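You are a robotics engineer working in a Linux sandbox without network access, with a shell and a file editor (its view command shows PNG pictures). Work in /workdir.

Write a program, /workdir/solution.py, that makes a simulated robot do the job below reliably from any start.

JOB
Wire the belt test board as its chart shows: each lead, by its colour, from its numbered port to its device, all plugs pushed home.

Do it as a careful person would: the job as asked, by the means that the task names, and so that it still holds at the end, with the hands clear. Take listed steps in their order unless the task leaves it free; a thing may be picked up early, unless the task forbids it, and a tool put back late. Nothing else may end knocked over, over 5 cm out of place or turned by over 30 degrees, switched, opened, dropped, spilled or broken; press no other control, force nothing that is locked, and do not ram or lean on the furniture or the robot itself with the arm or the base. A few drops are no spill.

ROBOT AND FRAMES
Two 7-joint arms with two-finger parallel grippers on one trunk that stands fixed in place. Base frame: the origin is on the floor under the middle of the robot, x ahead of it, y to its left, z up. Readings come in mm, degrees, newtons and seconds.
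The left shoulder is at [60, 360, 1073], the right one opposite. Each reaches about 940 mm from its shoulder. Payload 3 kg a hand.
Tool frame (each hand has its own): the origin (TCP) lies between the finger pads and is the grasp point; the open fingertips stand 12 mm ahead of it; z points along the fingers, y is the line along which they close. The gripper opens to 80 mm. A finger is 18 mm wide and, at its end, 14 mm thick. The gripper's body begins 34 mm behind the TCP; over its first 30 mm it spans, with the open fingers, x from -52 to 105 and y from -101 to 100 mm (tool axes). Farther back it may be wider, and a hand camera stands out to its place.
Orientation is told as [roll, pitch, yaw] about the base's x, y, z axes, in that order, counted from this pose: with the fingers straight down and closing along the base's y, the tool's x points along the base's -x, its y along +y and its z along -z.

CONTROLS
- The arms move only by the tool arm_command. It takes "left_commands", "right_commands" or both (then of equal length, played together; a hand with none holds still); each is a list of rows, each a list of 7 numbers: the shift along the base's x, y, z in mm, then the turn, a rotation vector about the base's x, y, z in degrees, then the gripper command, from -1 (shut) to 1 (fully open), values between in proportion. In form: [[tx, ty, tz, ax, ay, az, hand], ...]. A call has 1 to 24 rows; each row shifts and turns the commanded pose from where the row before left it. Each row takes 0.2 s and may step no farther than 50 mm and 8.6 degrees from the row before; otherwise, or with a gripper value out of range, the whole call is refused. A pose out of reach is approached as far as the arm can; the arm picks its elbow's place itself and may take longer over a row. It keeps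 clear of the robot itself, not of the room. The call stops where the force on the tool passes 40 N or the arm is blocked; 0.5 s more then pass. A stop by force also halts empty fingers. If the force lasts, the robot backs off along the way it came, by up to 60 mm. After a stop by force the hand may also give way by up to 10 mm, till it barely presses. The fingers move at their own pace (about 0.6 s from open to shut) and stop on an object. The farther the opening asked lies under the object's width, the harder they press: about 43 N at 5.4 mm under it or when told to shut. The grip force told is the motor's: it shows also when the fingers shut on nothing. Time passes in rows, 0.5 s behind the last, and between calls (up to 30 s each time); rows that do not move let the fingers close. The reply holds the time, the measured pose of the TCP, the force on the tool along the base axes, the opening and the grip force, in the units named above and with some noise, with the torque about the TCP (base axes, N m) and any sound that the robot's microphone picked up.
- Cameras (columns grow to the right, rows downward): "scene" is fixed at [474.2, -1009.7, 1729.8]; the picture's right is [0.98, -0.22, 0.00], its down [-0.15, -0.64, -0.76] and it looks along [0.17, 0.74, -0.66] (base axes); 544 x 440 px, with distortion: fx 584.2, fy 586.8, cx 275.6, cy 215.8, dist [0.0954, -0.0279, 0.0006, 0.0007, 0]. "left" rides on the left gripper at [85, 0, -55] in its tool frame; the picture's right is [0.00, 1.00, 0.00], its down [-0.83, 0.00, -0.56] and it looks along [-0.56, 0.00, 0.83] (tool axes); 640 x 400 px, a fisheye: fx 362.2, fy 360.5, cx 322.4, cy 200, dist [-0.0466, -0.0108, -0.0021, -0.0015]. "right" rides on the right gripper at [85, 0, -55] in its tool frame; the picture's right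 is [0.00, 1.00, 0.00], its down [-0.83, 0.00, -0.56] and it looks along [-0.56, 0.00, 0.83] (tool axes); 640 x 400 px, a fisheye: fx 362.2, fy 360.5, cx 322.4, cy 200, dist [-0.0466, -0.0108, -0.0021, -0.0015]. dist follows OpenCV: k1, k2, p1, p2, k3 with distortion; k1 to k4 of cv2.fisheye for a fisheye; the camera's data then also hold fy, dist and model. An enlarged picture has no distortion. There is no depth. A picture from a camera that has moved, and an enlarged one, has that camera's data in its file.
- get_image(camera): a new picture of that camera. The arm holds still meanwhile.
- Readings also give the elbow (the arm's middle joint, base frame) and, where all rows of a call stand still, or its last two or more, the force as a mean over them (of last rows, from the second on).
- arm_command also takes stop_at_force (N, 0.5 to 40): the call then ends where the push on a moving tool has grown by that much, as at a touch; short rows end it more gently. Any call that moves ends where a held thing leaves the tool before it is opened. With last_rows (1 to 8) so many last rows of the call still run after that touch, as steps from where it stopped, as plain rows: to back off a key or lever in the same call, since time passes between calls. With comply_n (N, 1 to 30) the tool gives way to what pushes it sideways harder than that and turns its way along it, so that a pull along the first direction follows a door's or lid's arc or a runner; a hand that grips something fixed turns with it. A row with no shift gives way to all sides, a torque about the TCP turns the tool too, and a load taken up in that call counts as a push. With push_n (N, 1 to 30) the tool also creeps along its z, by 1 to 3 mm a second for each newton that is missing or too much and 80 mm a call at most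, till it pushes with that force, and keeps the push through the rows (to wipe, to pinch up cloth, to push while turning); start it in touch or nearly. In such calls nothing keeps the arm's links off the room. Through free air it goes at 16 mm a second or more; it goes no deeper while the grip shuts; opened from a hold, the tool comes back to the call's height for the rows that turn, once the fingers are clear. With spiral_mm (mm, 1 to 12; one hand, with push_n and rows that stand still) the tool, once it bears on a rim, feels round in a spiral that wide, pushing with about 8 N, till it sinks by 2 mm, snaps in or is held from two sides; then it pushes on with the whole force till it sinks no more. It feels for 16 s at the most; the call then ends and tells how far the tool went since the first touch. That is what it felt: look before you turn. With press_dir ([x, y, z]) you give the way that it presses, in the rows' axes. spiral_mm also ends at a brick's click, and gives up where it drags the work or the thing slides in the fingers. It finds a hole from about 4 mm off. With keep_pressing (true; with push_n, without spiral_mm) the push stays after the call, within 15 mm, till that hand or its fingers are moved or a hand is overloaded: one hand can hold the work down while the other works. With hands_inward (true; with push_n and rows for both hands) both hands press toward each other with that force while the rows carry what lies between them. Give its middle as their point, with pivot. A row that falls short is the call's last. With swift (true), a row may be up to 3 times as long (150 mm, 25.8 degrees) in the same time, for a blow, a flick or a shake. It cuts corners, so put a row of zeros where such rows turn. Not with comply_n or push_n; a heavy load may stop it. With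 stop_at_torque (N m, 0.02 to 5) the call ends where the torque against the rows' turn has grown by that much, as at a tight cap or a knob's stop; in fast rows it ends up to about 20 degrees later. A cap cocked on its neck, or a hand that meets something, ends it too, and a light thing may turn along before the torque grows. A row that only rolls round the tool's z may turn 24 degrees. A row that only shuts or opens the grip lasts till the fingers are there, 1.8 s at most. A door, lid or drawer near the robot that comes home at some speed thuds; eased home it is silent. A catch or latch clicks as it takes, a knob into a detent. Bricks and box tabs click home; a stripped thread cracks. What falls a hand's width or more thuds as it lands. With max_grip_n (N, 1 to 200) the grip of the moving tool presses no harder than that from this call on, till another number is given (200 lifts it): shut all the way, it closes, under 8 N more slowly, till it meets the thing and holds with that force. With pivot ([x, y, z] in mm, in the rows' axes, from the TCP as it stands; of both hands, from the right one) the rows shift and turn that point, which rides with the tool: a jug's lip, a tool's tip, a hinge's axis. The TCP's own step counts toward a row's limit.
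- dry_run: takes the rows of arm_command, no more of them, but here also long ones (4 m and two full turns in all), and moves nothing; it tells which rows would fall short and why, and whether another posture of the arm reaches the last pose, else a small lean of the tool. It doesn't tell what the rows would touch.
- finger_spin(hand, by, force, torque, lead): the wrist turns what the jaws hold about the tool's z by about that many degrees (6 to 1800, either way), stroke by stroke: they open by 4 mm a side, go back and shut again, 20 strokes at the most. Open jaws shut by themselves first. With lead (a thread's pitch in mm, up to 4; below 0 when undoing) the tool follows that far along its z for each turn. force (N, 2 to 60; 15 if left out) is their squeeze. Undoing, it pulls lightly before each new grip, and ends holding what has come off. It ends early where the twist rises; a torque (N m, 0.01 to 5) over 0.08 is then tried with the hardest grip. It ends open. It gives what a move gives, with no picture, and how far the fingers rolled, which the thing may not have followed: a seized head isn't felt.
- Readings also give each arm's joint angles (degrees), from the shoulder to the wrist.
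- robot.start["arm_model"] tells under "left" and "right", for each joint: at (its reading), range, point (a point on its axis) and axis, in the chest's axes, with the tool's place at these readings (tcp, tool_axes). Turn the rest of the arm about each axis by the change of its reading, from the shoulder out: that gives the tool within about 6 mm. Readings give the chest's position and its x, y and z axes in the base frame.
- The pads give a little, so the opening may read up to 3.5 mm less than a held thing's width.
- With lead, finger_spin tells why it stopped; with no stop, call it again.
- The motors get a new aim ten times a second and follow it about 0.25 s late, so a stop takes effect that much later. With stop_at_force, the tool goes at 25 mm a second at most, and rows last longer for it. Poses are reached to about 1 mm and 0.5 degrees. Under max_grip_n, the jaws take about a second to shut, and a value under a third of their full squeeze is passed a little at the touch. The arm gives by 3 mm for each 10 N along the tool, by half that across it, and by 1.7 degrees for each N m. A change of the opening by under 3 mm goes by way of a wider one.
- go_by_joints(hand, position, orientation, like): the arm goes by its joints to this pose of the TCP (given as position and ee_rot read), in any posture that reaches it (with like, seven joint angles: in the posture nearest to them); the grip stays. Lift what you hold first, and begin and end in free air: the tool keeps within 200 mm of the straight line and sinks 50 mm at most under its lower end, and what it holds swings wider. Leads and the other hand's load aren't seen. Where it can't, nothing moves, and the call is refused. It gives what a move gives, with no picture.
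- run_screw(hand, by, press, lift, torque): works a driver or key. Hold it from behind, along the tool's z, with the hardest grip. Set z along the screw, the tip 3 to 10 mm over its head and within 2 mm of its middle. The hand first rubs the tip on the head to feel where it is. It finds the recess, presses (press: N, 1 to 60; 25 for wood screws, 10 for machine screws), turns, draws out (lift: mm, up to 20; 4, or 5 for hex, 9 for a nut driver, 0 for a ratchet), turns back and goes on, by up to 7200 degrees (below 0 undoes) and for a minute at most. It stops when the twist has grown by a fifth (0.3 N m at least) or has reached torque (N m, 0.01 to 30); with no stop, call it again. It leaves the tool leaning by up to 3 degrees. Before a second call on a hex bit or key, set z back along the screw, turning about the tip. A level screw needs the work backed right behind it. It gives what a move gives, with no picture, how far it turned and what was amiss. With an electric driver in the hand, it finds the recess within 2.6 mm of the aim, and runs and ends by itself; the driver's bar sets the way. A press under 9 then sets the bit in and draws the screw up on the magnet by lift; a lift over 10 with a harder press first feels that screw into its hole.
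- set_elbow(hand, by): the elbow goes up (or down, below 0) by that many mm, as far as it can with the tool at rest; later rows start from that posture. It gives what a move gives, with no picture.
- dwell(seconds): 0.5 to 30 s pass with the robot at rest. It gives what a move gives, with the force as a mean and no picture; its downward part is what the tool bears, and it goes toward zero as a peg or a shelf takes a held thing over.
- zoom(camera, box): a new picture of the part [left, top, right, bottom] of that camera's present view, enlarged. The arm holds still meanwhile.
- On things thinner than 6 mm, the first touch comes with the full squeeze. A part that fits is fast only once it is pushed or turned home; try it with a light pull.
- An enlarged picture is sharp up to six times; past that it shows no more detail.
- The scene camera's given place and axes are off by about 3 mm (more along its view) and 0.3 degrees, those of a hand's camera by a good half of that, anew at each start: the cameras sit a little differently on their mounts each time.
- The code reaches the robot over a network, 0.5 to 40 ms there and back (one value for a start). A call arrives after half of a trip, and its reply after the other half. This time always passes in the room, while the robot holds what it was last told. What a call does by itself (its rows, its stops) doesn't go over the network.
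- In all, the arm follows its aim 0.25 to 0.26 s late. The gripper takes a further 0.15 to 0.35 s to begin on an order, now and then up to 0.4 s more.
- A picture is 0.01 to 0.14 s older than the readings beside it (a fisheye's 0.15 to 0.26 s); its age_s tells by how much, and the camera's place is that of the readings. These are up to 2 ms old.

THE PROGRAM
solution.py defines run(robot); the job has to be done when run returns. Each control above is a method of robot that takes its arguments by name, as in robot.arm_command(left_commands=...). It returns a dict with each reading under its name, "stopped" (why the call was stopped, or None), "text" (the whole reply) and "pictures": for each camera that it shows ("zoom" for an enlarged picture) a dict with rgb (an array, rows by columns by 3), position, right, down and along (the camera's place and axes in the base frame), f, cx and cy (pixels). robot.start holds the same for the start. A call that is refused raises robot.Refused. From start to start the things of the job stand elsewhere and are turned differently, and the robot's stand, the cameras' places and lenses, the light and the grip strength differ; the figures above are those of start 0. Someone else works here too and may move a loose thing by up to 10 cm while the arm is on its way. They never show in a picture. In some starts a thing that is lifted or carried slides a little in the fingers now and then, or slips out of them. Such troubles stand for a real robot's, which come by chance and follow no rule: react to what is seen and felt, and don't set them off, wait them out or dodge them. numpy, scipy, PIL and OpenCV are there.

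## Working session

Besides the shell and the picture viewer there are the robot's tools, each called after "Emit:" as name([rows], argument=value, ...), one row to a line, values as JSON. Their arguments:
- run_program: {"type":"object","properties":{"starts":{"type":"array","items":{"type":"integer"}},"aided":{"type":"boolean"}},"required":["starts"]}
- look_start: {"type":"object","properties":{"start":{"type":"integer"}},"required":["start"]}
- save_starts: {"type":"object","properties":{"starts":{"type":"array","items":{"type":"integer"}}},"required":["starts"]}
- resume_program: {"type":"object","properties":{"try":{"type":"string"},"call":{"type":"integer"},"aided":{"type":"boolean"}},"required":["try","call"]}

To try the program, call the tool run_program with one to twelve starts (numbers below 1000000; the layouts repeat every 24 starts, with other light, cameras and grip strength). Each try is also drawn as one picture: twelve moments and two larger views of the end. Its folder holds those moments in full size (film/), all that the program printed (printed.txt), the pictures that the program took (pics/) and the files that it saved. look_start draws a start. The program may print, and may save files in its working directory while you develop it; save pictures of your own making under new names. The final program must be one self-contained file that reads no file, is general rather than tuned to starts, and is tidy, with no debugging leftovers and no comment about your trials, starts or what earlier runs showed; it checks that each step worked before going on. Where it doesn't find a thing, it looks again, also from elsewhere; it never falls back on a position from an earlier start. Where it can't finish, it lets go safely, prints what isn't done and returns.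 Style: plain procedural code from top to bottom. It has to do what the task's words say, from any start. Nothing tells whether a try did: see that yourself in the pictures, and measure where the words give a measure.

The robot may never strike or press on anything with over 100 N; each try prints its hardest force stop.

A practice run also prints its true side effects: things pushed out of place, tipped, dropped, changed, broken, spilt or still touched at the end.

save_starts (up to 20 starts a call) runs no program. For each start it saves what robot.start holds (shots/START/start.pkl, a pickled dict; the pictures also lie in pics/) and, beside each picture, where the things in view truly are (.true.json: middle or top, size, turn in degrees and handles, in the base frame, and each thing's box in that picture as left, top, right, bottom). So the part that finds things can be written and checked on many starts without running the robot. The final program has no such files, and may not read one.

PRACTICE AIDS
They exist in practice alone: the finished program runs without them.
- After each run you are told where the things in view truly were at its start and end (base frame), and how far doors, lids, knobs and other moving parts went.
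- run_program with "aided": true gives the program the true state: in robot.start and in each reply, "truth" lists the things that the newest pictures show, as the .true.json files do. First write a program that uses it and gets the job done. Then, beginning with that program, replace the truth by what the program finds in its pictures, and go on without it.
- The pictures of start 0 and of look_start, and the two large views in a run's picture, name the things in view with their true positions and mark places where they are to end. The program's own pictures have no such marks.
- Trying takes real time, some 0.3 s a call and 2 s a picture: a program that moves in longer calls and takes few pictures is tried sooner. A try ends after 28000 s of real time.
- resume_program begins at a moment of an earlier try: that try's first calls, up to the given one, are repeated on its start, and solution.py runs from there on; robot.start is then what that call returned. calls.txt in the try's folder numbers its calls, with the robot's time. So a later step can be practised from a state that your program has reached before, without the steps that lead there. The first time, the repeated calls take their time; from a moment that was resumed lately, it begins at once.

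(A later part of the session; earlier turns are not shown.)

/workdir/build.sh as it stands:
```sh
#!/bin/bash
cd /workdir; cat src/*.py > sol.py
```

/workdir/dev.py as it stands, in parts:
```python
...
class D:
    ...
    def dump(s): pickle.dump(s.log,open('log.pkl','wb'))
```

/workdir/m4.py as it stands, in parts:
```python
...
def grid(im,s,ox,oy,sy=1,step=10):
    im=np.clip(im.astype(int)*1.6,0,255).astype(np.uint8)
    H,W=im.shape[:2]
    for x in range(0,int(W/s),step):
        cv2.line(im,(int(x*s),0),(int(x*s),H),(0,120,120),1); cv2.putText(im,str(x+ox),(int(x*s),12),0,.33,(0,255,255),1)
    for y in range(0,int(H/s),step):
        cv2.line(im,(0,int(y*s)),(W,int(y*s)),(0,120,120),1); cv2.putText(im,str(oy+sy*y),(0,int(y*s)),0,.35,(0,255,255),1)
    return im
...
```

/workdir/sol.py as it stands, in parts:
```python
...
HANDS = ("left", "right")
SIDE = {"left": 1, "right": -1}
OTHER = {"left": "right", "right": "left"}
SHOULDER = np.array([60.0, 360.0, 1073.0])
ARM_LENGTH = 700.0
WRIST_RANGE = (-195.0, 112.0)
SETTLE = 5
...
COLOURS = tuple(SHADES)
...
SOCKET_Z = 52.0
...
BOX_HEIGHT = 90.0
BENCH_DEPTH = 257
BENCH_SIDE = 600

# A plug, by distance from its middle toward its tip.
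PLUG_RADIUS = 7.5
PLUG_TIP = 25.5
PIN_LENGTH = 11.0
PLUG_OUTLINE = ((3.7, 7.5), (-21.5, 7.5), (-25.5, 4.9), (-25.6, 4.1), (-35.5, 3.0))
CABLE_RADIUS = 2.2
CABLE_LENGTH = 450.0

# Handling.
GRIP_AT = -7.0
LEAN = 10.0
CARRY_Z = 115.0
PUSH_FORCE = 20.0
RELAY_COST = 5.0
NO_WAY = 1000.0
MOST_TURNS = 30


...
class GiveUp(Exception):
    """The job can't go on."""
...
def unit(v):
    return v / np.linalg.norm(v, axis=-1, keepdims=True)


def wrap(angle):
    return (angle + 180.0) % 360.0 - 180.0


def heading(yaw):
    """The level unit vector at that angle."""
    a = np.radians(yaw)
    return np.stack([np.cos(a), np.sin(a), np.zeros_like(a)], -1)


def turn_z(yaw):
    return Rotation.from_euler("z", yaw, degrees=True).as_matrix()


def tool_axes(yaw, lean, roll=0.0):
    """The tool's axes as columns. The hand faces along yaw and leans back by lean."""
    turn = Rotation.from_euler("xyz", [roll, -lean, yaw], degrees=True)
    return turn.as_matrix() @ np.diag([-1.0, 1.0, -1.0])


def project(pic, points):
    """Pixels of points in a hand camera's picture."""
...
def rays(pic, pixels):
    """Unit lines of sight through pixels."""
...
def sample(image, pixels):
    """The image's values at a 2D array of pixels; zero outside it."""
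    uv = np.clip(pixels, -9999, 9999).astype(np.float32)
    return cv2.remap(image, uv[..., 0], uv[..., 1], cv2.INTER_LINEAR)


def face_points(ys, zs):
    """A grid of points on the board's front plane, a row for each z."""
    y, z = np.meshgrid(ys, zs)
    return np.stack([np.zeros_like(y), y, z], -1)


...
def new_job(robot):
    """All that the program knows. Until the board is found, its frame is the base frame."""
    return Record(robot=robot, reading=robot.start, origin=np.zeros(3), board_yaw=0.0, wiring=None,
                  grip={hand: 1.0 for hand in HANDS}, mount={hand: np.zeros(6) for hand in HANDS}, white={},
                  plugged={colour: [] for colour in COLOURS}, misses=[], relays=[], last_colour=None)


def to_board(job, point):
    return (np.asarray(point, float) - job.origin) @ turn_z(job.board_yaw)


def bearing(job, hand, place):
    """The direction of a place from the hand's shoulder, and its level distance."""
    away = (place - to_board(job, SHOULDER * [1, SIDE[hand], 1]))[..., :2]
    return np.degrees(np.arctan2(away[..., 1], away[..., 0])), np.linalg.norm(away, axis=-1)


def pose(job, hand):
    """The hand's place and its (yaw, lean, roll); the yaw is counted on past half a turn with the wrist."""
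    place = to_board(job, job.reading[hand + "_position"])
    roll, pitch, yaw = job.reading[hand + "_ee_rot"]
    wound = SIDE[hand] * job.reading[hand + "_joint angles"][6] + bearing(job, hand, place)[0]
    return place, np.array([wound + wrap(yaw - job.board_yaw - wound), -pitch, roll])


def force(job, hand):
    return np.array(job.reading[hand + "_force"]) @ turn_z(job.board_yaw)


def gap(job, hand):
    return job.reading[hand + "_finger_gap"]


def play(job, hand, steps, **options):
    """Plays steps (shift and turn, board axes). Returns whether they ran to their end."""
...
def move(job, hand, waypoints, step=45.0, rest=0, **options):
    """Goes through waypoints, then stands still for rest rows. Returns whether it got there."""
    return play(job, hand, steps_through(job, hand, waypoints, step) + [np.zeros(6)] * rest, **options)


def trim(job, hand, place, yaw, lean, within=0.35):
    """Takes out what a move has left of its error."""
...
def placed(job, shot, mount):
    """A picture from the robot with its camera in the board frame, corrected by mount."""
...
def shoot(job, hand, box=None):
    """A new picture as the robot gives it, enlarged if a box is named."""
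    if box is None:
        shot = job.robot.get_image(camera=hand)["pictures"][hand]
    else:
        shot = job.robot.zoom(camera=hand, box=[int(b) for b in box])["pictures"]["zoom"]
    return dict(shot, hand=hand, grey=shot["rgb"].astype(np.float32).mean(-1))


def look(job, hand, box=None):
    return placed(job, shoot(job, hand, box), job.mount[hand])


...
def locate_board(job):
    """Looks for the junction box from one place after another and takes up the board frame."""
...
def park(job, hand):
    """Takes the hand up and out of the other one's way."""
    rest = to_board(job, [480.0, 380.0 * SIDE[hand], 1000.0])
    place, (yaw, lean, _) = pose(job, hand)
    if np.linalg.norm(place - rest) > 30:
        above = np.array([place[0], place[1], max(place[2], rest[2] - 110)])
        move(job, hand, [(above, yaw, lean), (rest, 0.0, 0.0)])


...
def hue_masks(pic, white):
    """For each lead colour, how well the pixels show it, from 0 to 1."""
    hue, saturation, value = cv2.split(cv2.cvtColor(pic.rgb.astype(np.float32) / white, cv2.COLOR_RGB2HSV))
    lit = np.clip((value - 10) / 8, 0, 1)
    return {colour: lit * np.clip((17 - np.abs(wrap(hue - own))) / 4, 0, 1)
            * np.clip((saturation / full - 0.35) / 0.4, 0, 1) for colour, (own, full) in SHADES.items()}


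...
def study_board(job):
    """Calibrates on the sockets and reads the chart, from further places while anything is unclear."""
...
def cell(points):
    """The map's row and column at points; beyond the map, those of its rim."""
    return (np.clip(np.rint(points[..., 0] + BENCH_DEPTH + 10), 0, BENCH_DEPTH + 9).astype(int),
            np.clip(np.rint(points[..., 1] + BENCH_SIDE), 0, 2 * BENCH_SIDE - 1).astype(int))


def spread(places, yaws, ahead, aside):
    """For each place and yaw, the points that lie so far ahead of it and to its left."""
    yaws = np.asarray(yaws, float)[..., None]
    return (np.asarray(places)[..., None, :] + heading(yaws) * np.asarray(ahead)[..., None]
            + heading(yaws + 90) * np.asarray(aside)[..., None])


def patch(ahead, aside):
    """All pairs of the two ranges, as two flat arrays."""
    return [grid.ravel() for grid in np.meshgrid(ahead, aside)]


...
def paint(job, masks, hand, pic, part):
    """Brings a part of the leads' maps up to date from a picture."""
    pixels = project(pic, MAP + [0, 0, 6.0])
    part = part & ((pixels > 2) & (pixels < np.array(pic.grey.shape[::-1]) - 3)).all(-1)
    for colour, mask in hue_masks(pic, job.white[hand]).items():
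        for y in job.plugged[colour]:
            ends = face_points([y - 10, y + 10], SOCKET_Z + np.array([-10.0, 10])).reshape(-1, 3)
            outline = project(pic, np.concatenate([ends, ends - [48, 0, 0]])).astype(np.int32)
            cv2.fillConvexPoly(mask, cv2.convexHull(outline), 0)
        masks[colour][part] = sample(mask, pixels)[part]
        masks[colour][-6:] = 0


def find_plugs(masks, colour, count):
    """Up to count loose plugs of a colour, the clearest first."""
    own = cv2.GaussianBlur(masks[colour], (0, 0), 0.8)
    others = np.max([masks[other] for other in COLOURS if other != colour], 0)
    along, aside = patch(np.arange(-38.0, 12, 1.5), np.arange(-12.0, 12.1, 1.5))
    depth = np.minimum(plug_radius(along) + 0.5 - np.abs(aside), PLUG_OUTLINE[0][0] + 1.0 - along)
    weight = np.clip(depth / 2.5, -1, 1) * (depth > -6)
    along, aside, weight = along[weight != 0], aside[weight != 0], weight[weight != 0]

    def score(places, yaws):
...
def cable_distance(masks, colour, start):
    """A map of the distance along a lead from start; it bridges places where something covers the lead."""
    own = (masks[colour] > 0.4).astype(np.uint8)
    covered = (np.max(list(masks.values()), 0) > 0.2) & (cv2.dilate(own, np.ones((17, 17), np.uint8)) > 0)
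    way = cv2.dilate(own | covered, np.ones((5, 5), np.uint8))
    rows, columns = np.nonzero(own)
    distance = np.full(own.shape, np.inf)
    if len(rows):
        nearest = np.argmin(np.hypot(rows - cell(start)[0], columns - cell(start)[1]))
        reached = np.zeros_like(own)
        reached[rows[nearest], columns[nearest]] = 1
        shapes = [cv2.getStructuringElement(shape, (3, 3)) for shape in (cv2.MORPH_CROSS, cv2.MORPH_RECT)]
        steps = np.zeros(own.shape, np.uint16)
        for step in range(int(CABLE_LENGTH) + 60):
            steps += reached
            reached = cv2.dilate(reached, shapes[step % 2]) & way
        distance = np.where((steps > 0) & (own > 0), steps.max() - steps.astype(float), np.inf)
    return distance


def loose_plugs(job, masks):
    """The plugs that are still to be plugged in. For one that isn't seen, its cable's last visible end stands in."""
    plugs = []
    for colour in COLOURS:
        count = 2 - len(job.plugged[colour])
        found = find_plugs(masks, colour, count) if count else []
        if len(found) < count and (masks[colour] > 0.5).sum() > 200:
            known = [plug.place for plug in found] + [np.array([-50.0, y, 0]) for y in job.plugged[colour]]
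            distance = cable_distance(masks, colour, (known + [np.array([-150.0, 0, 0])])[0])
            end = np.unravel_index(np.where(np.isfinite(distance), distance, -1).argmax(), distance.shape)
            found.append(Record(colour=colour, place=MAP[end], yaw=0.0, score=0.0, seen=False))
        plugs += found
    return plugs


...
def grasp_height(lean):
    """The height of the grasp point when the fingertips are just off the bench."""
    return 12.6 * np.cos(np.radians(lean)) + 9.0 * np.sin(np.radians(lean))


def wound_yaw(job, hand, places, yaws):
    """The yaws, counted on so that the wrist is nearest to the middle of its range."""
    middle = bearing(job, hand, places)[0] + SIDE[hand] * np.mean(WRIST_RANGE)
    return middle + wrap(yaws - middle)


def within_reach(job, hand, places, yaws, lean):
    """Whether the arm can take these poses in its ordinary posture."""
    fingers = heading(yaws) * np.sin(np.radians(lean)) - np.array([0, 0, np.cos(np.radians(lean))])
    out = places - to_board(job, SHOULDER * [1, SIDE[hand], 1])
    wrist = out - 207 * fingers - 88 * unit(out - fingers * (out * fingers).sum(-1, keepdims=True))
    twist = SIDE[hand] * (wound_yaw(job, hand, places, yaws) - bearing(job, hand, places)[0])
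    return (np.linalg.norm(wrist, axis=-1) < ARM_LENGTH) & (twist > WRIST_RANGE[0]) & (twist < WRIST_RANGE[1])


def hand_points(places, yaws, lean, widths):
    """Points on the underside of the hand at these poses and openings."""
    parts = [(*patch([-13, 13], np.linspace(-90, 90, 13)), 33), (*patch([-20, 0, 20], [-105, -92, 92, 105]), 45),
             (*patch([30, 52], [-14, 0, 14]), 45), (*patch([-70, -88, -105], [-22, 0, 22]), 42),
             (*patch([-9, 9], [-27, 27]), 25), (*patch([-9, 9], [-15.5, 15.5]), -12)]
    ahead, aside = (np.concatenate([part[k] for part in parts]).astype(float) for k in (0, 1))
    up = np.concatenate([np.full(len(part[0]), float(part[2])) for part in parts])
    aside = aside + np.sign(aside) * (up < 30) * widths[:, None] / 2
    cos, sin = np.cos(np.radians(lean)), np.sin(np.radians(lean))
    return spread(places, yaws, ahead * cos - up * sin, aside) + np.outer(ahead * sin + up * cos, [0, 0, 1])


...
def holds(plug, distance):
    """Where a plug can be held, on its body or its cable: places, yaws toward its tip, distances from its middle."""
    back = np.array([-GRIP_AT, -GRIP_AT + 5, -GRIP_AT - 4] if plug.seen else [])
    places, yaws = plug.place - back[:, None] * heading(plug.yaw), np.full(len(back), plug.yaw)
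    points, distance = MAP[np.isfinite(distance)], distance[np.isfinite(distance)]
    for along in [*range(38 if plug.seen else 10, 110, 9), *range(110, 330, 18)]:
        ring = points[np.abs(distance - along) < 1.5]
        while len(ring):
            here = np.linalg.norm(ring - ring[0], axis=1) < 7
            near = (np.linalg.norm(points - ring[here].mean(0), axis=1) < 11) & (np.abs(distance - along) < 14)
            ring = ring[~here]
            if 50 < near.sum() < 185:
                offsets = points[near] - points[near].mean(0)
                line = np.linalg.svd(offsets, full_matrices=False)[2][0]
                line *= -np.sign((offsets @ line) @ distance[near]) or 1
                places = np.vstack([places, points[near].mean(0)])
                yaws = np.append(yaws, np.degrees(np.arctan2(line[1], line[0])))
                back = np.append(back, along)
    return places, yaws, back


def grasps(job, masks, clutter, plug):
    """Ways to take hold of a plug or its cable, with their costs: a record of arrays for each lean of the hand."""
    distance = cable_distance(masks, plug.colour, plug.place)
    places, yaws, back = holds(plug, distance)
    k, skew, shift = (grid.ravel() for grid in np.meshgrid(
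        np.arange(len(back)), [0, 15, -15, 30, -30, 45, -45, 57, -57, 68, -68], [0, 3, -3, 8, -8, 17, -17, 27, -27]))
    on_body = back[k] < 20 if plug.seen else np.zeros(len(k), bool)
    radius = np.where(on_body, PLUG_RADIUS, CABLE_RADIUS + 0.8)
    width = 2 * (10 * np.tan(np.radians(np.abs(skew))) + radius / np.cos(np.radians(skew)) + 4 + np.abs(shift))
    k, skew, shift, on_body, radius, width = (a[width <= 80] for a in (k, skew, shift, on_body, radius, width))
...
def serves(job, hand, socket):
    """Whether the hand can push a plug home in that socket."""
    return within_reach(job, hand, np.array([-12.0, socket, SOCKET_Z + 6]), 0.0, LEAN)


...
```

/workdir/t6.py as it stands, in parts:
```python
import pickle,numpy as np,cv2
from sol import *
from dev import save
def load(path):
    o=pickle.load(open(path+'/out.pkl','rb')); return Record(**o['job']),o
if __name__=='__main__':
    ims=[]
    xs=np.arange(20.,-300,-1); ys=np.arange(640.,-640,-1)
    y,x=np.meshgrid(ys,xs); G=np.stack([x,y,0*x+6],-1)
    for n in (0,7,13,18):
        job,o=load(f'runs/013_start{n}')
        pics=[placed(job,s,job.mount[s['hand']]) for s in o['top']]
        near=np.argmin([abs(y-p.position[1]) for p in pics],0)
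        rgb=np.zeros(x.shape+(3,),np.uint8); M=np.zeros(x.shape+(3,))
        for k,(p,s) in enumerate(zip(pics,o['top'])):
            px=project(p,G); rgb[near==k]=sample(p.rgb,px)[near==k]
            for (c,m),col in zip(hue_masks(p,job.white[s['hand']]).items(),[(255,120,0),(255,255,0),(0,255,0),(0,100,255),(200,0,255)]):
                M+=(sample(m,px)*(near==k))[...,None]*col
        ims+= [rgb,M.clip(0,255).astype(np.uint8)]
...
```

View /workdir/v/a.png

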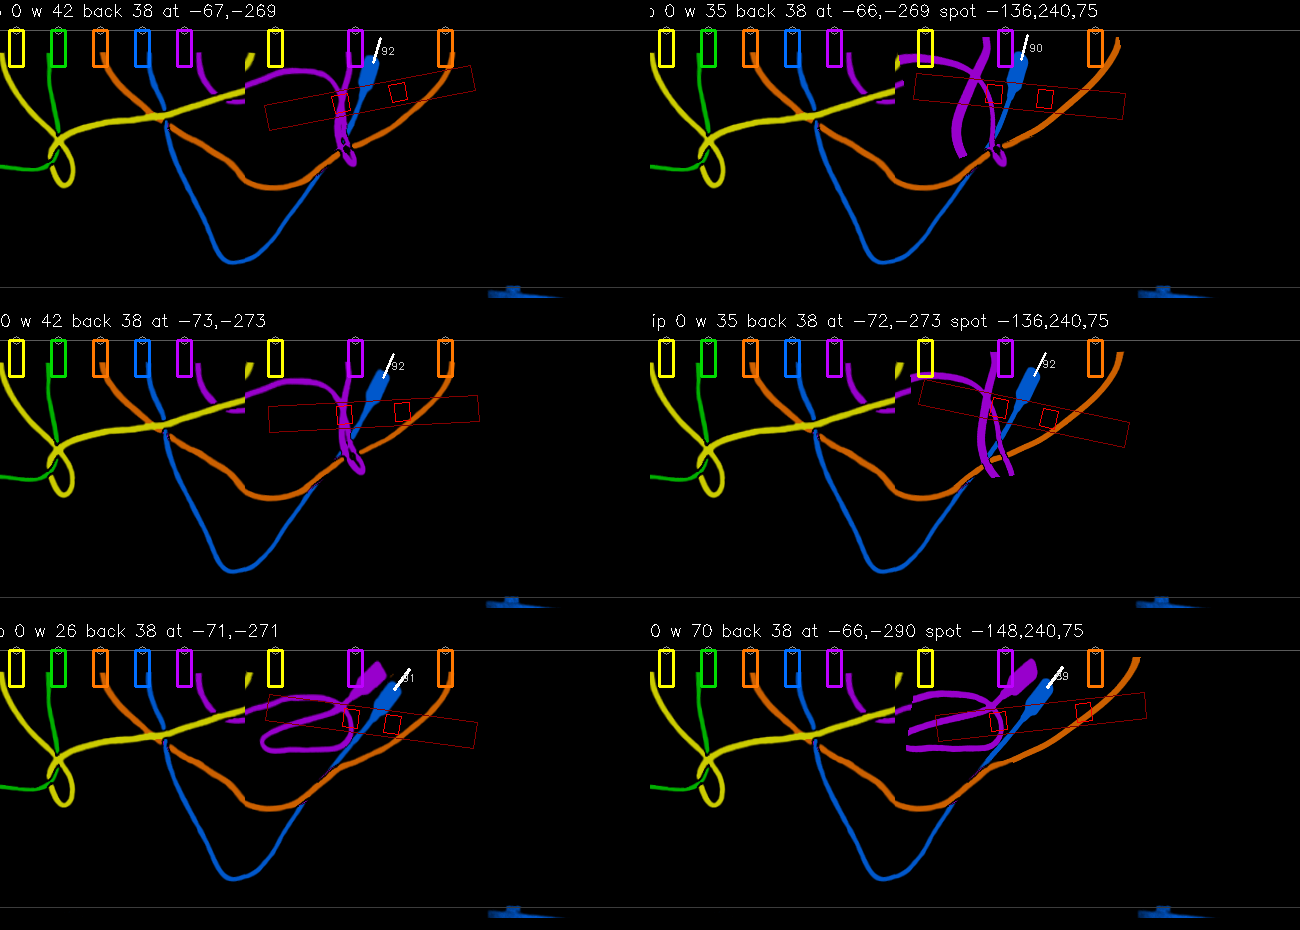

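```bash
cd /workdir && cp -r src src_v1 && python3 - <<'E'
import re
s=open('src/a_base.py').read()
s=s.replace('''BENCH_DEPTH = 257
BENCH_SIDE = 600
''','''BENCH_DEPTH = 254
BENCH_SIDE = 600
HAND_ROOM = {1: 585.0, -1: 720.0}
''')
s=s.replace('''CABLE_LENGTH = 450.0
''','''HALF_LEAD = 235.0
SEATED_X = PIN_LENGTH - PLUG_TIP
''')
s=s.replace('''CARRY_Z = 115.0
PUSH_FORCE = 20.0
RELAY_COST = 5.0
NO_WAY = 1000.0
MOST_TURNS = 30
''','''LOOK_Z = 115.0
CARRY_Z = 88.0
PUSH_FORCE = 20.0
HOME_WITHIN = 1.2
PULL_AT = 160.0
PULL_LANES = (-95.0, -190.0)
RELAY_COST = 5.0
NO_WAY = 1000.0
MOST_TURNS = 45
''')
s=s.replace('''plugged={colour: [] for colour in COLOURS}, misses=[], relays=[], last_colour=None)''',
'''plugged={colour: [] for colour in COLOURS}, pulls={colour: 0 for colour in COLOURS},
                  misses=[], relays=[])''')
open('src/a_base.py','w').write(s)
E
cat > src/d_survey.py <<'E'
# ---------------------------------------------------------------- seeing the leads

# The bench in front of the board is mapped on a grid of points 1 mm apart.
MAP = np.mgrid[-BENCH_DEPTH:0, -BENCH_SIDE:BENCH_SIDE, 0:1][..., 0].transpose(1, 2, 0).astype(float)


def cell(points):
    """The map's row and column at points; beyond the map, those of its rim."""
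    return (np.clip(np.rint(points[..., 0] + BENCH_DEPTH), 0, BENCH_DEPTH - 1).astype(int),
            np.clip(np.rint(points[..., 1] + BENCH_SIDE), 0, 2 * BENCH_SIDE - 1).astype(int))


def spread(places, yaws, ahead, aside):
    """For each place and yaw, the points that lie so far ahead of it and to its left."""
    yaws = np.asarray(yaws, float)[..., None]
    return (np.asarray(places)[..., None, :] + heading(yaws) * np.asarray(ahead)[..., None]
            + heading(yaws + 90) * np.asarray(aside)[..., None])


def patch(ahead, aside):
    """All pairs of the two ranges, as two flat arrays."""
    return [grid.ravel() for grid in np.meshgrid(ahead, aside)]


def plug_radius(along):
    return np.interp(along, *np.transpose(PLUG_OUTLINE[::-1]))


def seated_plugs(job):
    """The colour and socket of each plug that is in, from left to right."""
    return sorted(((colour, y) for colour in COLOURS for y in job.plugged[colour]), key=lambda plug: -plug[1])


def open_sockets(job, colour):
    return [y for y in job.wiring[colour] if y not in job.plugged[colour]]


def paint(job, masks, hand, pic, part):
    """Brings a part of the leads' maps up to date from a picture.

    Near the board a finished lead hangs in the air; it is marked wherever it may be."""
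    points = MAP[part]
    heights = np.clip(0.5 * (points[:, :1] + 150), 0, 45) * [0, 0, 1]
    pixels = [project(pic, points + [0, 0, 6.0] + share * heights) for share in (0, 0.33, 0.66, 1)]
    in_view = ((pixels[0] > 2) & (pixels[0] < np.array(pic.grey.shape[::-1]) - 3)).all(-1)
    for colour, mask in hue_masks(pic, job.white[hand]).items():
        for y in job.plugged[colour]:
            ends = face_points([y - 10, y + 10], SOCKET_Z + np.array([-10.0, 10])).reshape(-1, 3)
            outline = project(pic, np.concatenate([ends, ends - [48, 0, 0]])).astype(np.int32)
            cv2.fillConvexPoly(mask, cv2.convexHull(outline), 0)
        shown = np.max([ndimage.map_coordinates(mask, at.T[::-1], order=1)
                        for at in (pixels[:1] if open_sockets(job, colour) else pixels)], 0)
        masks[colour][part] = np.where(in_view, shown, masks[colour][part])
        masks[colour][-6:] = 0


def all_but(masks, colour):
    return np.max([masks[other] for other in COLOURS if other != colour], 0)


def find_plugs(masks, colour, count):
    """Up to count loose plugs of a colour, the clearest first."""
    own, others = cv2.GaussianBlur(masks[colour], (0, 0), 0.8), all_but(masks, colour)
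    along, aside = patch(np.arange(-38.0, 12, 1.5), np.arange(-12.0, 12.1, 1.5))
    depth = np.minimum(plug_radius(along) + 0.5 - np.abs(aside), PLUG_OUTLINE[0][0] + 1.0 - along)
    weight = np.clip(depth / 2.5, -1, 1) * (depth > -6)
    along, aside, weight = along[weight != 0], aside[weight != 0], weight[weight != 0]

    def best_fit(place, yaws, shifts):
        places = spread(place, yaws, *shifts)
        at = cell(places[:, :, None, :2] + spread(np.zeros(3), yaws, along, aside)[:, None, :, :2])
        scores = (2 * own[at] - 1 + 1.4 * others[at] * (weight > 0)) @ weight / np.abs(weight).sum()
        k, j = np.unravel_index(scores.argmax(), scores.shape)
        return Record(colour=colour, place=places[k, j], yaw=yaws[k], score=scores[k, j], seen=True)

    thickness = cv2.distanceTransform((own > 0.5).astype(np.uint8), cv2.DIST_L2, 5)
    found = []
    while thickness.max() > 4.2 and len(found) < 10:
        row, column = np.unravel_index(thickness.argmax(), thickness.shape)
        cv2.circle(thickness, (int(column), int(row)), 14, 0, -1)
        rough = best_fit(MAP[row, column], np.arange(-180.0, 180, 8), patch(np.arange(-2.0, 21, 2), [-2.0, 0, 2]))
        found.append(best_fit(rough.place, rough.yaw + np.arange(-9.0, 10, 1.5),
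                              patch(np.arange(-2.0, 3), np.arange(-2.1, 2.2, 0.7))))
    plugs = []
    for plug in sorted(found, key=lambda plug: -plug.score):
        body = plug.place - 9 * heading(plug.yaw)
        if plug.score > 0.6 and all(np.linalg.norm(body - (p.place - 9 * heading(p.yaw))) > 12 for p in plugs):
            plugs.append(plug)
    return plugs[:count]


def joined(mask):
    """A lead's map in black and white, with the places joined where it leaves the map and comes back."""
    own = (mask > 0.4).astype(np.uint8)
    for rim in (own[0], own[:, 0], own[:, -1]):
        rim[:] = np.maximum.accumulate(rim) & np.maximum.accumulate(rim[::-1])[::-1]
    return own


def times_covered(mask):
    """How many times other things lie across a lead."""
    areas = cv2.connectedComponentsWithStats(cv2.dilate(joined(mask), np.ones((2, 2), np.uint8)))[2][1:, 4]
    return max(int((areas > 50).sum()) - 1, 0)


def cable_distance(masks, colour, start):
    """A map of the distance along a lead from start; it bridges places where something covers the lead."""
    own = joined(masks[colour])
    covered = (all_but(masks, colour) > 0.2) & (cv2.dilate(own, np.ones((31, 31), np.uint8)) > 0)
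    way = cv2.dilate(own | covered, np.ones((5, 5), np.uint8))
    rows, columns = np.nonzero(own)
    reached, steps = np.zeros_like(own), np.zeros(own.shape, np.uint16)
    if len(rows):
        nearest = np.argmin(np.hypot(rows - cell(start)[0], columns - cell(start)[1]))
        reached[rows[nearest], columns[nearest]] = 1
    shapes = [cv2.getStructuringElement(shape, (3, 3)) for shape in (cv2.MORPH_CROSS, cv2.MORPH_RECT)]
    for step in range(int(2 * HALF_LEAD) + 40):
        steps += reached
        reached = cv2.dilate(reached, shapes[step % 2]) & way
    return np.where((steps > 0) & (masks[colour] > 0.4), steps.max() - steps.astype(float), np.inf)


def loose_plugs(job, masks):
    """The plugs that are still to be plugged in.

    For one that isn't seen, the last visible end of its cable stands in, with the length that lies beyond it."""
    plugs = []
    for colour in COLOURS:
        count = len(open_sockets(job, colour))
        found = find_plugs(masks, colour, count) if count else []
        if len(found) < count and (masks[colour] > 0.5).sum() > 200:
            known = [plug.place for plug in found] + [np.array([-30.0, y, 0]) for y in job.plugged[colour]]
            distance = cable_distance(masks, colour, (known + [np.array([-150.0, 0, 0])])[0])
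            end = np.unravel_index(np.where(np.isfinite(distance), distance, -1).argmax(), distance.shape)
            found.append(Record(colour=colour, place=MAP[end], yaw=0.0, score=0.0, seen=False,
                                beyond=max(2 * HALF_LEAD - distance[end], 0)))
        plugs += found
    return plugs


def plug_depth(pic, pixels, middle, axis):
    """How deep each pixel's line of sight cuts into a plug's coloured part; below zero it passes by."""
    along = np.unique([*np.arange(-35.5, 3.7, 2.0), *np.transpose(PLUG_OUTLINE)[0]])
    lines, offset = rays(pic, pixels), pic.position - middle
    reach = (along - offset @ axis) / (lines @ axis)[:, None]
    off_axis = offset + reach[..., None] * lines[:, None] - along[:, None] * axis
    return (plug_radius(along) - np.linalg.norm(off_axis, axis=-1)).max(1)


def fit_plug(job, hand, colour, pic, expected, yaw, doubt):
    """The middle and axis of a plug in a close picture, or None.

    doubt tells how far it may be off the expected pose: in x, y, z, pitch and yaw."""
    mask = cv2.GaussianBlur(hue_masks(pic, job.white[hand])[colour], (0, 0), 2.0)
    pixels = np.stack(patch(np.arange(120, mask.shape[1] - 120, 6), np.arange(3, mask.shape[0], 6)), -1)
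    shown = mask[pixels[:, 1], pixels[:, 0]]

    def plug(x):
        return expected + x[:3], tool_axes(yaw + x[4], x[3]) @ [-1.0, 0, 0]

    def misses(x, softness, near):
        fill = 0.5 + 0.5 * np.tanh(plug_depth(pic, pixels[near], *plug(x)) / softness)
        return np.concatenate([fill - shown[near], x / doubt])

    x = np.zeros(5)
    for softness, band in ((1.5, 9.0), (0.7, 3.0), (0.35, 1.5)):
        near = np.abs(plug_depth(pic, pixels, *plug(x))) < band
        x = optimize.least_squares(misses, x, args=(softness, near), loss="soft_l1", f_scale=0.3,
                                   xtol=1e-3, ftol=1e-4).x
    depth = plug_depth(pic, pixels, *plug(x))
    inside, outside = shown[depth > 0.7], shown[(depth < -0.7) & (depth > -2.5)]
    DEBUG("fit", x.round(2), round(inside.mean(), 2), round(outside.mean(), 2), held=(pic, pixels, depth))
    return plug(x) if len(inside) and len(outside) and inside.mean() - outside.mean() > 0.6 else None


def held_plug(job, hand, colour):
    """The middle and axis of the plug that the hand holds toward the board, or None."""
    place, (yaw, _, _) = pose(job, hand)
    expected = place + [-GRIP_AT, 0, PLUG_RADIUS - grasp_height(LEAN)]
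    return fit_plug(job, hand, colour, look(job, hand, (215, 190, 425, 400)), expected, yaw, [12, 2, 6, 12, 3])


def short_of_home(job, colour, socket):
    """How far a plug stands out of its socket, seen from close by; None if it isn't in it."""
    hand = server(job, socket)
    park(job, OTHER[hand])
    home = np.array([SEATED_X, socket, SOCKET_Z])
    grip_width(job, hand, 80)
    travel(job, hand, np.array([-45.0, socket, LOOK_Z + 10]), 0.0, LEAN, rest=SETTLE)
    plug = fit_plug(job, hand, colour, look(job, hand, (240, 110, 400, 270)), home, 0.0, [6, 0.2, 0.02, 3, 3])
    DEBUG("inspect", colour, round(socket), plug and round(home[0] - plug[0][0], 2), truth=(job, colour, socket))
    return home[0] - plug[0][0] if plug and home[0] - plug[0][0] < PIN_LENGTH - 2 else None


def survey(job, first, shift):
    """Maps the leads from above and strikes off plugs that have come out of their sockets.

    The first hand looks at the middle and at its side, the other at its own."""
    park(job, OTHER[first])
    views = []
    for hand, aside in ((first, 0.0), (first, 290.0), (OTHER[first], 290.0)):
        aside = SIDE[hand] * aside + shift
        travel(job, hand, np.array([-170.0, aside, 235]), 0.0, -7.0, rest=2)
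        views.append((hand, aside, look(job, hand)))
    for colour, socket in seated_plugs(job):
        hand, _, pic = min(views, key=lambda view: abs(view[1] - socket))
        body = project(pic, spread([SEATED_X, socket, SOCKET_Z], 0.0, *patch(range(-18, -3, 2), range(-3, 4, 2))))
        shown = hue_masks(Record(rgb=sample(pic.rgb, body[None])), job.white[hand])[colour].mean()
        DEBUG("seated", colour, round(socket), round(shown, 2), truth=(job, colour, socket))
        if shown < 0.5 and short_of_home(job, colour, socket) is None:
            job.plugged[colour].remove(socket)
    masks = {colour: np.zeros(MAP.shape[:2], np.float32) for colour in COLOURS}
    nearest = np.argmin([np.abs(MAP[..., 1] - aside) for _, aside, _ in views], 0)
    for k, (hand, _, pic) in enumerate(views):
        paint(job, masks, hand, pic, nearest == k)
    return masks


E
cat > src/e_plan.py <<'E'
# ---------------------------------------------------------------- where a hand can go

def grasp_height(lean):
    """The height of the grasp point when the fingertips are just off the bench."""
    return 12.6 * np.cos(np.radians(lean)) + 9.0 * np.sin(np.radians(lean))


def wound_yaw(job, hand, places, yaws):
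    """The yaws, counted on so that the wrist is nearest to the middle of its range."""
    middle = bearing(job, hand, places)[0] + SIDE[hand] * np.mean(WRIST_RANGE)
    return middle + wrap(yaws - middle)


def within_reach(job, hand, places, yaws, lean):
    """Whether the arm can take these poses in its ordinary posture."""
    fingers = heading(yaws) * np.sin(np.radians(lean)) - np.array([0, 0, np.cos(np.radians(lean))])
    out = places - to_board(job, SHOULDER * [1, SIDE[hand], 1])
    wrist = out - 207 * fingers - 88 * unit(out - fingers * (out * fingers).sum(-1, keepdims=True))
    twist = SIDE[hand] * (wound_yaw(job, hand, places, yaws) - bearing(job, hand, places)[0])
    return (np.linalg.norm(wrist, axis=-1) < ARM_LENGTH) & (twist > WRIST_RANGE[0]) & (twist < WRIST_RANGE[1])


def serves(job, hand, socket, lean=LEAN):
    """Whether the hand can push a plug home in that socket."""
    return within_reach(job, hand, np.array([-12.0, socket, SOCKET_Z + 6]), 0.0, lean)


def server(job, socket):
    """The hand whose shoulder is nearer to a socket."""
    return min(HANDS, key=lambda hand: bearing(job, hand, np.array([0.0, socket, 0]))[1])


def hand_points(places, yaws, lean, widths):
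    """Points on the underside of the hand at these poses and openings."""
    parts = [(*patch([-13, 13], np.linspace(-90, 90, 13)), 33), (*patch([-20, 0, 20], [-105, -92, 92, 105]), 45),
             (*patch([30, 52], [-14, 0, 14]), 45), (*patch([-70, -88, -105], [-22, 0, 22]), 42),
             (*patch([-9, 9], [-27, 27]), 25), (*patch([-9, 9], [-15.5, -1, 1, 15.5]), -12)]
    ahead, aside = (np.concatenate([part[k] for part in parts]).astype(float) for k in (0, 1))
    up = np.concatenate([np.full(len(part[0]), float(part[2])) for part in parts])
    aside = aside + np.sign(aside) * (up < 30) * widths[:, None] / 2
    cos, sin = np.cos(np.radians(lean)), np.sin(np.radians(lean))
    return spread(places, yaws, ahead * cos - up * sin, aside) + np.outer(ahead * sin + up * cos, [0, 0, 1])


def is_clear(job, places, yaws, lean, widths):
    """Whether the hand keeps off the board, the plugs in it and the cable right behind them."""
    x, y, z = np.moveaxis(hand_points(places, yaws, lean, widths), -1, 0)
    ys = [socket.y for socket in job.sockets]
    by_board = (y > min(ys) - 75) & (y < max(ys) + 75)
    clash = by_board & ((x > 25) | (x > -5) & (z < BOX_HEIGHT) | (x > -11) & (z < 8))
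    clash |= (y > HAND_ROOM[1]) | (y < -HAND_ROOM[-1])
    behind = np.clip(-50 - x, 0, None)
    low = (behind < 40) & (z < SOCKET_Z + PLUG_RADIUS + 4 - 0.7 * behind)
    for _, socket in seated_plugs(job):
        clash |= low & (np.abs(y - socket) < PLUG_RADIUS + 6 + 0.4 * behind)
    return ~clash.any(1)


# ---------------------------------------------------------------- choosing a grasp

def plug_map(plugs):
    """Where these plugs lie, their bare ends included."""
    filled = np.zeros(MAP.shape[:2], bool)
    for plug in plugs:
        if plug.seen:
            for along, radius in (((-24.0, PLUG_TIP - PIN_LENGTH), PLUG_RADIUS), ((0.0, PLUG_TIP), 4.0)):
                shape = patch(np.arange(*along, 0.5), np.arange(-radius, radius, 0.5))
                filled[cell(spread(plug.place, plug.yaw, *shape))] = True
    return filled


def clutter_map(masks, plugs):
    """What lies on the bench: 1 for cable and 3 for plugs."""
    return np.where(plug_map(plugs), np.float32(3), np.max(list(masks.values()), 0))


def holds(plug, distance):
    """Where a plug can be held, on its body or its cable: places, yaws toward its tip, distances from its middle."""
    back = np.array([-GRIP_AT, -GRIP_AT + 5, -GRIP_AT - 4] if plug.seen else [])
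    places, yaws = plug.place - back[:, None] * heading(plug.yaw), np.full(len(back), plug.yaw)
    points, distance = MAP[np.isfinite(distance)], distance[np.isfinite(distance)]
    for along in [*range(38 if plug.seen else 11, 110, 9), *range(110, int(HALF_LEAD), 12)]:
        ring = points[np.abs(distance - along) < 1.5]
        while len(ring):
            here = np.linalg.norm(ring - ring[0], axis=1) < 7
            near = (np.linalg.norm(points - ring[here].mean(0), axis=1) < 11) & (np.abs(distance - along) < 14)
            ring = ring[~here]
            if 50 < near.sum() < 185:
                offsets = points[near] - points[near].mean(0)
                line = np.linalg.svd(offsets, full_matrices=False)[2][0]
                line *= -np.sign((offsets @ line) @ distance[near]) or 1
                places = np.vstack([places, points[near].mean(0)])
                yaws = np.append(yaws, np.degrees(np.arctan2(line[1], line[0])))
                back = np.append(back, along)
    return places, yaws, back


def grasps(job, masks, plugs, plug):
    """Ways to take hold of a plug or its cable, with their costs: a record of arrays for each lean of the hand."""
    clutter = clutter_map(masks, plugs)
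    distance = cable_distance(masks, plug.colour, plug.place)
    places, yaws, back = holds(plug, distance)
    k, skew, shift = (grid.ravel() for grid in np.meshgrid(
        np.arange(len(back)), [0, 15, -15, 30, -30, 45, -45, 57, -57], [0, 3, -3, 8, -8, 17, -17]))
    on_body = plug.seen & (back[k] < 20)
    radius = np.where(on_body, PLUG_RADIUS, CABLE_RADIUS + 0.8)
    width = 2 * (10 * np.tan(np.radians(np.abs(skew))) + radius / np.cos(np.radians(skew)) + 4 + np.abs(shift))
    k, skew, shift, on_body, width = (a[width <= 80] for a in (k, skew, shift, on_body, width))
    yaw = yaws[k] + skew
    place = places[k] + shift[:, None] * heading(yaw + 90)

    ahead, aside = patch(np.arange(-10.0, 11, 2.5), np.arange(-1.0, 17, 2.5))
    under = sum(clutter[cell(spread(place, yaw, ahead, side * (aside + width[:, None] / 2)))].sum(1)
                for side in (1, -1))
    ahead, aside = patch(np.arange(-9.0, 10, 3), np.linspace(-0.5, 0.5, 21))
    between = cell(spread(place, yaw, ahead, aside * width[:, None]))
    own = np.abs(ndimage.minimum_filter(distance, 5)[between] - back[k, None]) < 25 + np.abs(skew[:, None]) / 2
    own |= on_body[:, None] & ndimage.maximum_filter(plug_map([plug]), 3)[between]
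    own &= ~plug_map([other for other in plugs if other is not plug])[between]
    caught = (clutter[between] * ~own).sum(1) * width / 40
    cost = 0.22 * under + 0.6 * caught + (skew / 27) ** 2 + np.abs(shift) / 9
    cost += np.clip(-place[:, 0] - (BENCH_DEPTH - 15), 0, None)

    ways = []
    for lean, flip, extra in ((LEAN, 0, 0.0), (LEAN, 180, 0.5), (22.0, 0, 1.5), (22.0, 180, 1.5)):
        way = Record(place=place + [0, 0, grasp_height(lean)], yaw=yaw + flip, lean=lean, flip=flip, width=width,
                     back=back[k], on_body=on_body, direct=on_body & (lean == LEAN and flip == 0), cost=cost + extra)
        for miss in job.misses:
            alike = (np.abs(wrap(way.yaw - miss.yaw)) < 25) & (np.linalg.norm(way.place - miss.place, axis=1) < 14)
            near = (np.linalg.norm(way.place - miss.place, axis=1) < 35) & (on_body == miss.on_body)
            way.cost += (2.0 * alike + 2.0 * near) * (miss.plug.colour == plug.colour)
        way.cost += NO_WAY * ~is_clear(job, way.place, way.yaw, lean, width)
        ways.append(way)
    return ways


def best_grasp(job, ways, plug, errand, hands=HANDS):
    """The cheapest grasp for an errand: to bring the plug toward a socket, or to pull its lead aside."""
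    best = Record(cost=NO_WAY)
    for way, hand in product(ways, hands):
        yaw = wound_yaw(job, hand, way.place, way.yaw)
        if errand.socket is None:
            direct = np.zeros_like(way.direct)
            cost = np.abs(way.back - PULL_AT) / 15 + NO_WAY * (SIDE[hand] != errand.side)
        else:
            direct = way.direct & serves(job, hand, errand.socket)
            cost = np.where(way.on_body, np.abs(way.back + GRIP_AT) / 5, 1.0 + way.back / 45)
            cost += np.where(direct, 0, RELAY_COST) + np.clip(np.abs(yaw) - 110, 0, None) / 40
        cost += way.cost + NO_WAY * ~within_reach(job, hand, way.place, yaw, way.lean)
        if len(cost) and cost.min() < best.cost:
            k = cost.argmin()
            best = Record(cost=cost[k], plug=plug, errand=errand, hand=hand, direct=direct[k], place=way.place[k],
                          yaw=yaw[k], lean=way.lean, flip=way.flip, width=way.width[k], back=way.back[k],
                          on_body=way.on_body[k])
    return best


# ---------------------------------------------------------------- choosing what to do

def loop_limit(job, colour, side):
    """How far to that side the lead's loop claims the bench once it is plugged in."""
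    return max(side * y for y in job.wiring[colour]) + 45


def leads_in_way(job, masks, colour):
    """The untouched leads on which this one's loop would come to lie, each with its side of the bench."""
    y = MAP[0, :, 1]
    claimed = (y < loop_limit(job, colour, 1)) & (-y < loop_limit(job, colour, -1))
    found = {}
    for other in COLOURS:
        amount = (masks[other] > 0.5).sum(0)
        if other != colour and not job.plugged[other] and amount[claimed].sum() > 60:
            middle = y @ amount / amount.sum()
            found[other] = int(np.sign(middle)) if abs(middle) > 170 and job.pulls[other] < 3 else 0
    return found


def pull_errand(job, colour, side):
    """The errand to pull a lead to its side, past the loops of as many others as there is room for."""
    limits = [loop_limit(job, other, side) for other in COLOURS if other != colour and open_sockets(job, other)]
    limits = [limit for limit in limits if limit + HALF_LEAD + 60 < HAND_ROOM[side]]
    return Record(socket=None, side=side, limit=max(limits)) if limits else None


def lead_cost(job, masks, plugs, colour):
    """How unwise it is to wire this lead next. A begun lead comes first; then one that lies on top and in front."""
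    cost = 2.0 * sum(miss.plug.colour == colour for miss in job.misses)
    if job.plugged[colour]:
        return cost - 60
    cost += 3.0 * min(times_covered(masks[colour]), 3) - 10.0 * (colour in [c for c, _ in job.relays[-1:]])
    cost += np.mean([plug.place[0] + 500 * (not plug.seen) for plug in plugs if plug.colour == colour]) / 50
    for other, side in leads_in_way(job, masks, colour).items():
        errand = side and pull_errand(job, other, side)
        cost += 4 if errand and errand.limit >= loop_limit(job, colour, side) else 30
    return cost


def trailing_cost(masks, other, socket):
    """How awkwardly a lead's other plug will come to lie when its first one goes into that socket."""
    bend = np.array([10.0 - BENCH_DEPTH, socket, 0])
    place = bend + (HALF_LEAD - 10) * unit(other.place - bend)
    around = spread(place, 0.0, *patch(np.arange(-40.0, 41, 2), np.arange(-40.0, 41, 2)))
    return max(place[0] + 95, 0) / 10 + min(15 * all_but(masks, other.colour)[cell(around)].mean(), 5)


def cheapest(options):
    """Of grasps, each with an extra cost, the cheapest that is possible, or None."""
    options = [(grasp.cost + extra, grasp) for grasp, extra in options if grasp.cost < NO_WAY]
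    return min(options, key=lambda option: option[0])[1] if options else None


def pull_grasp(job, masks, plugs, colour):
    """The grasp that clears another lead out of this one's way, or None."""
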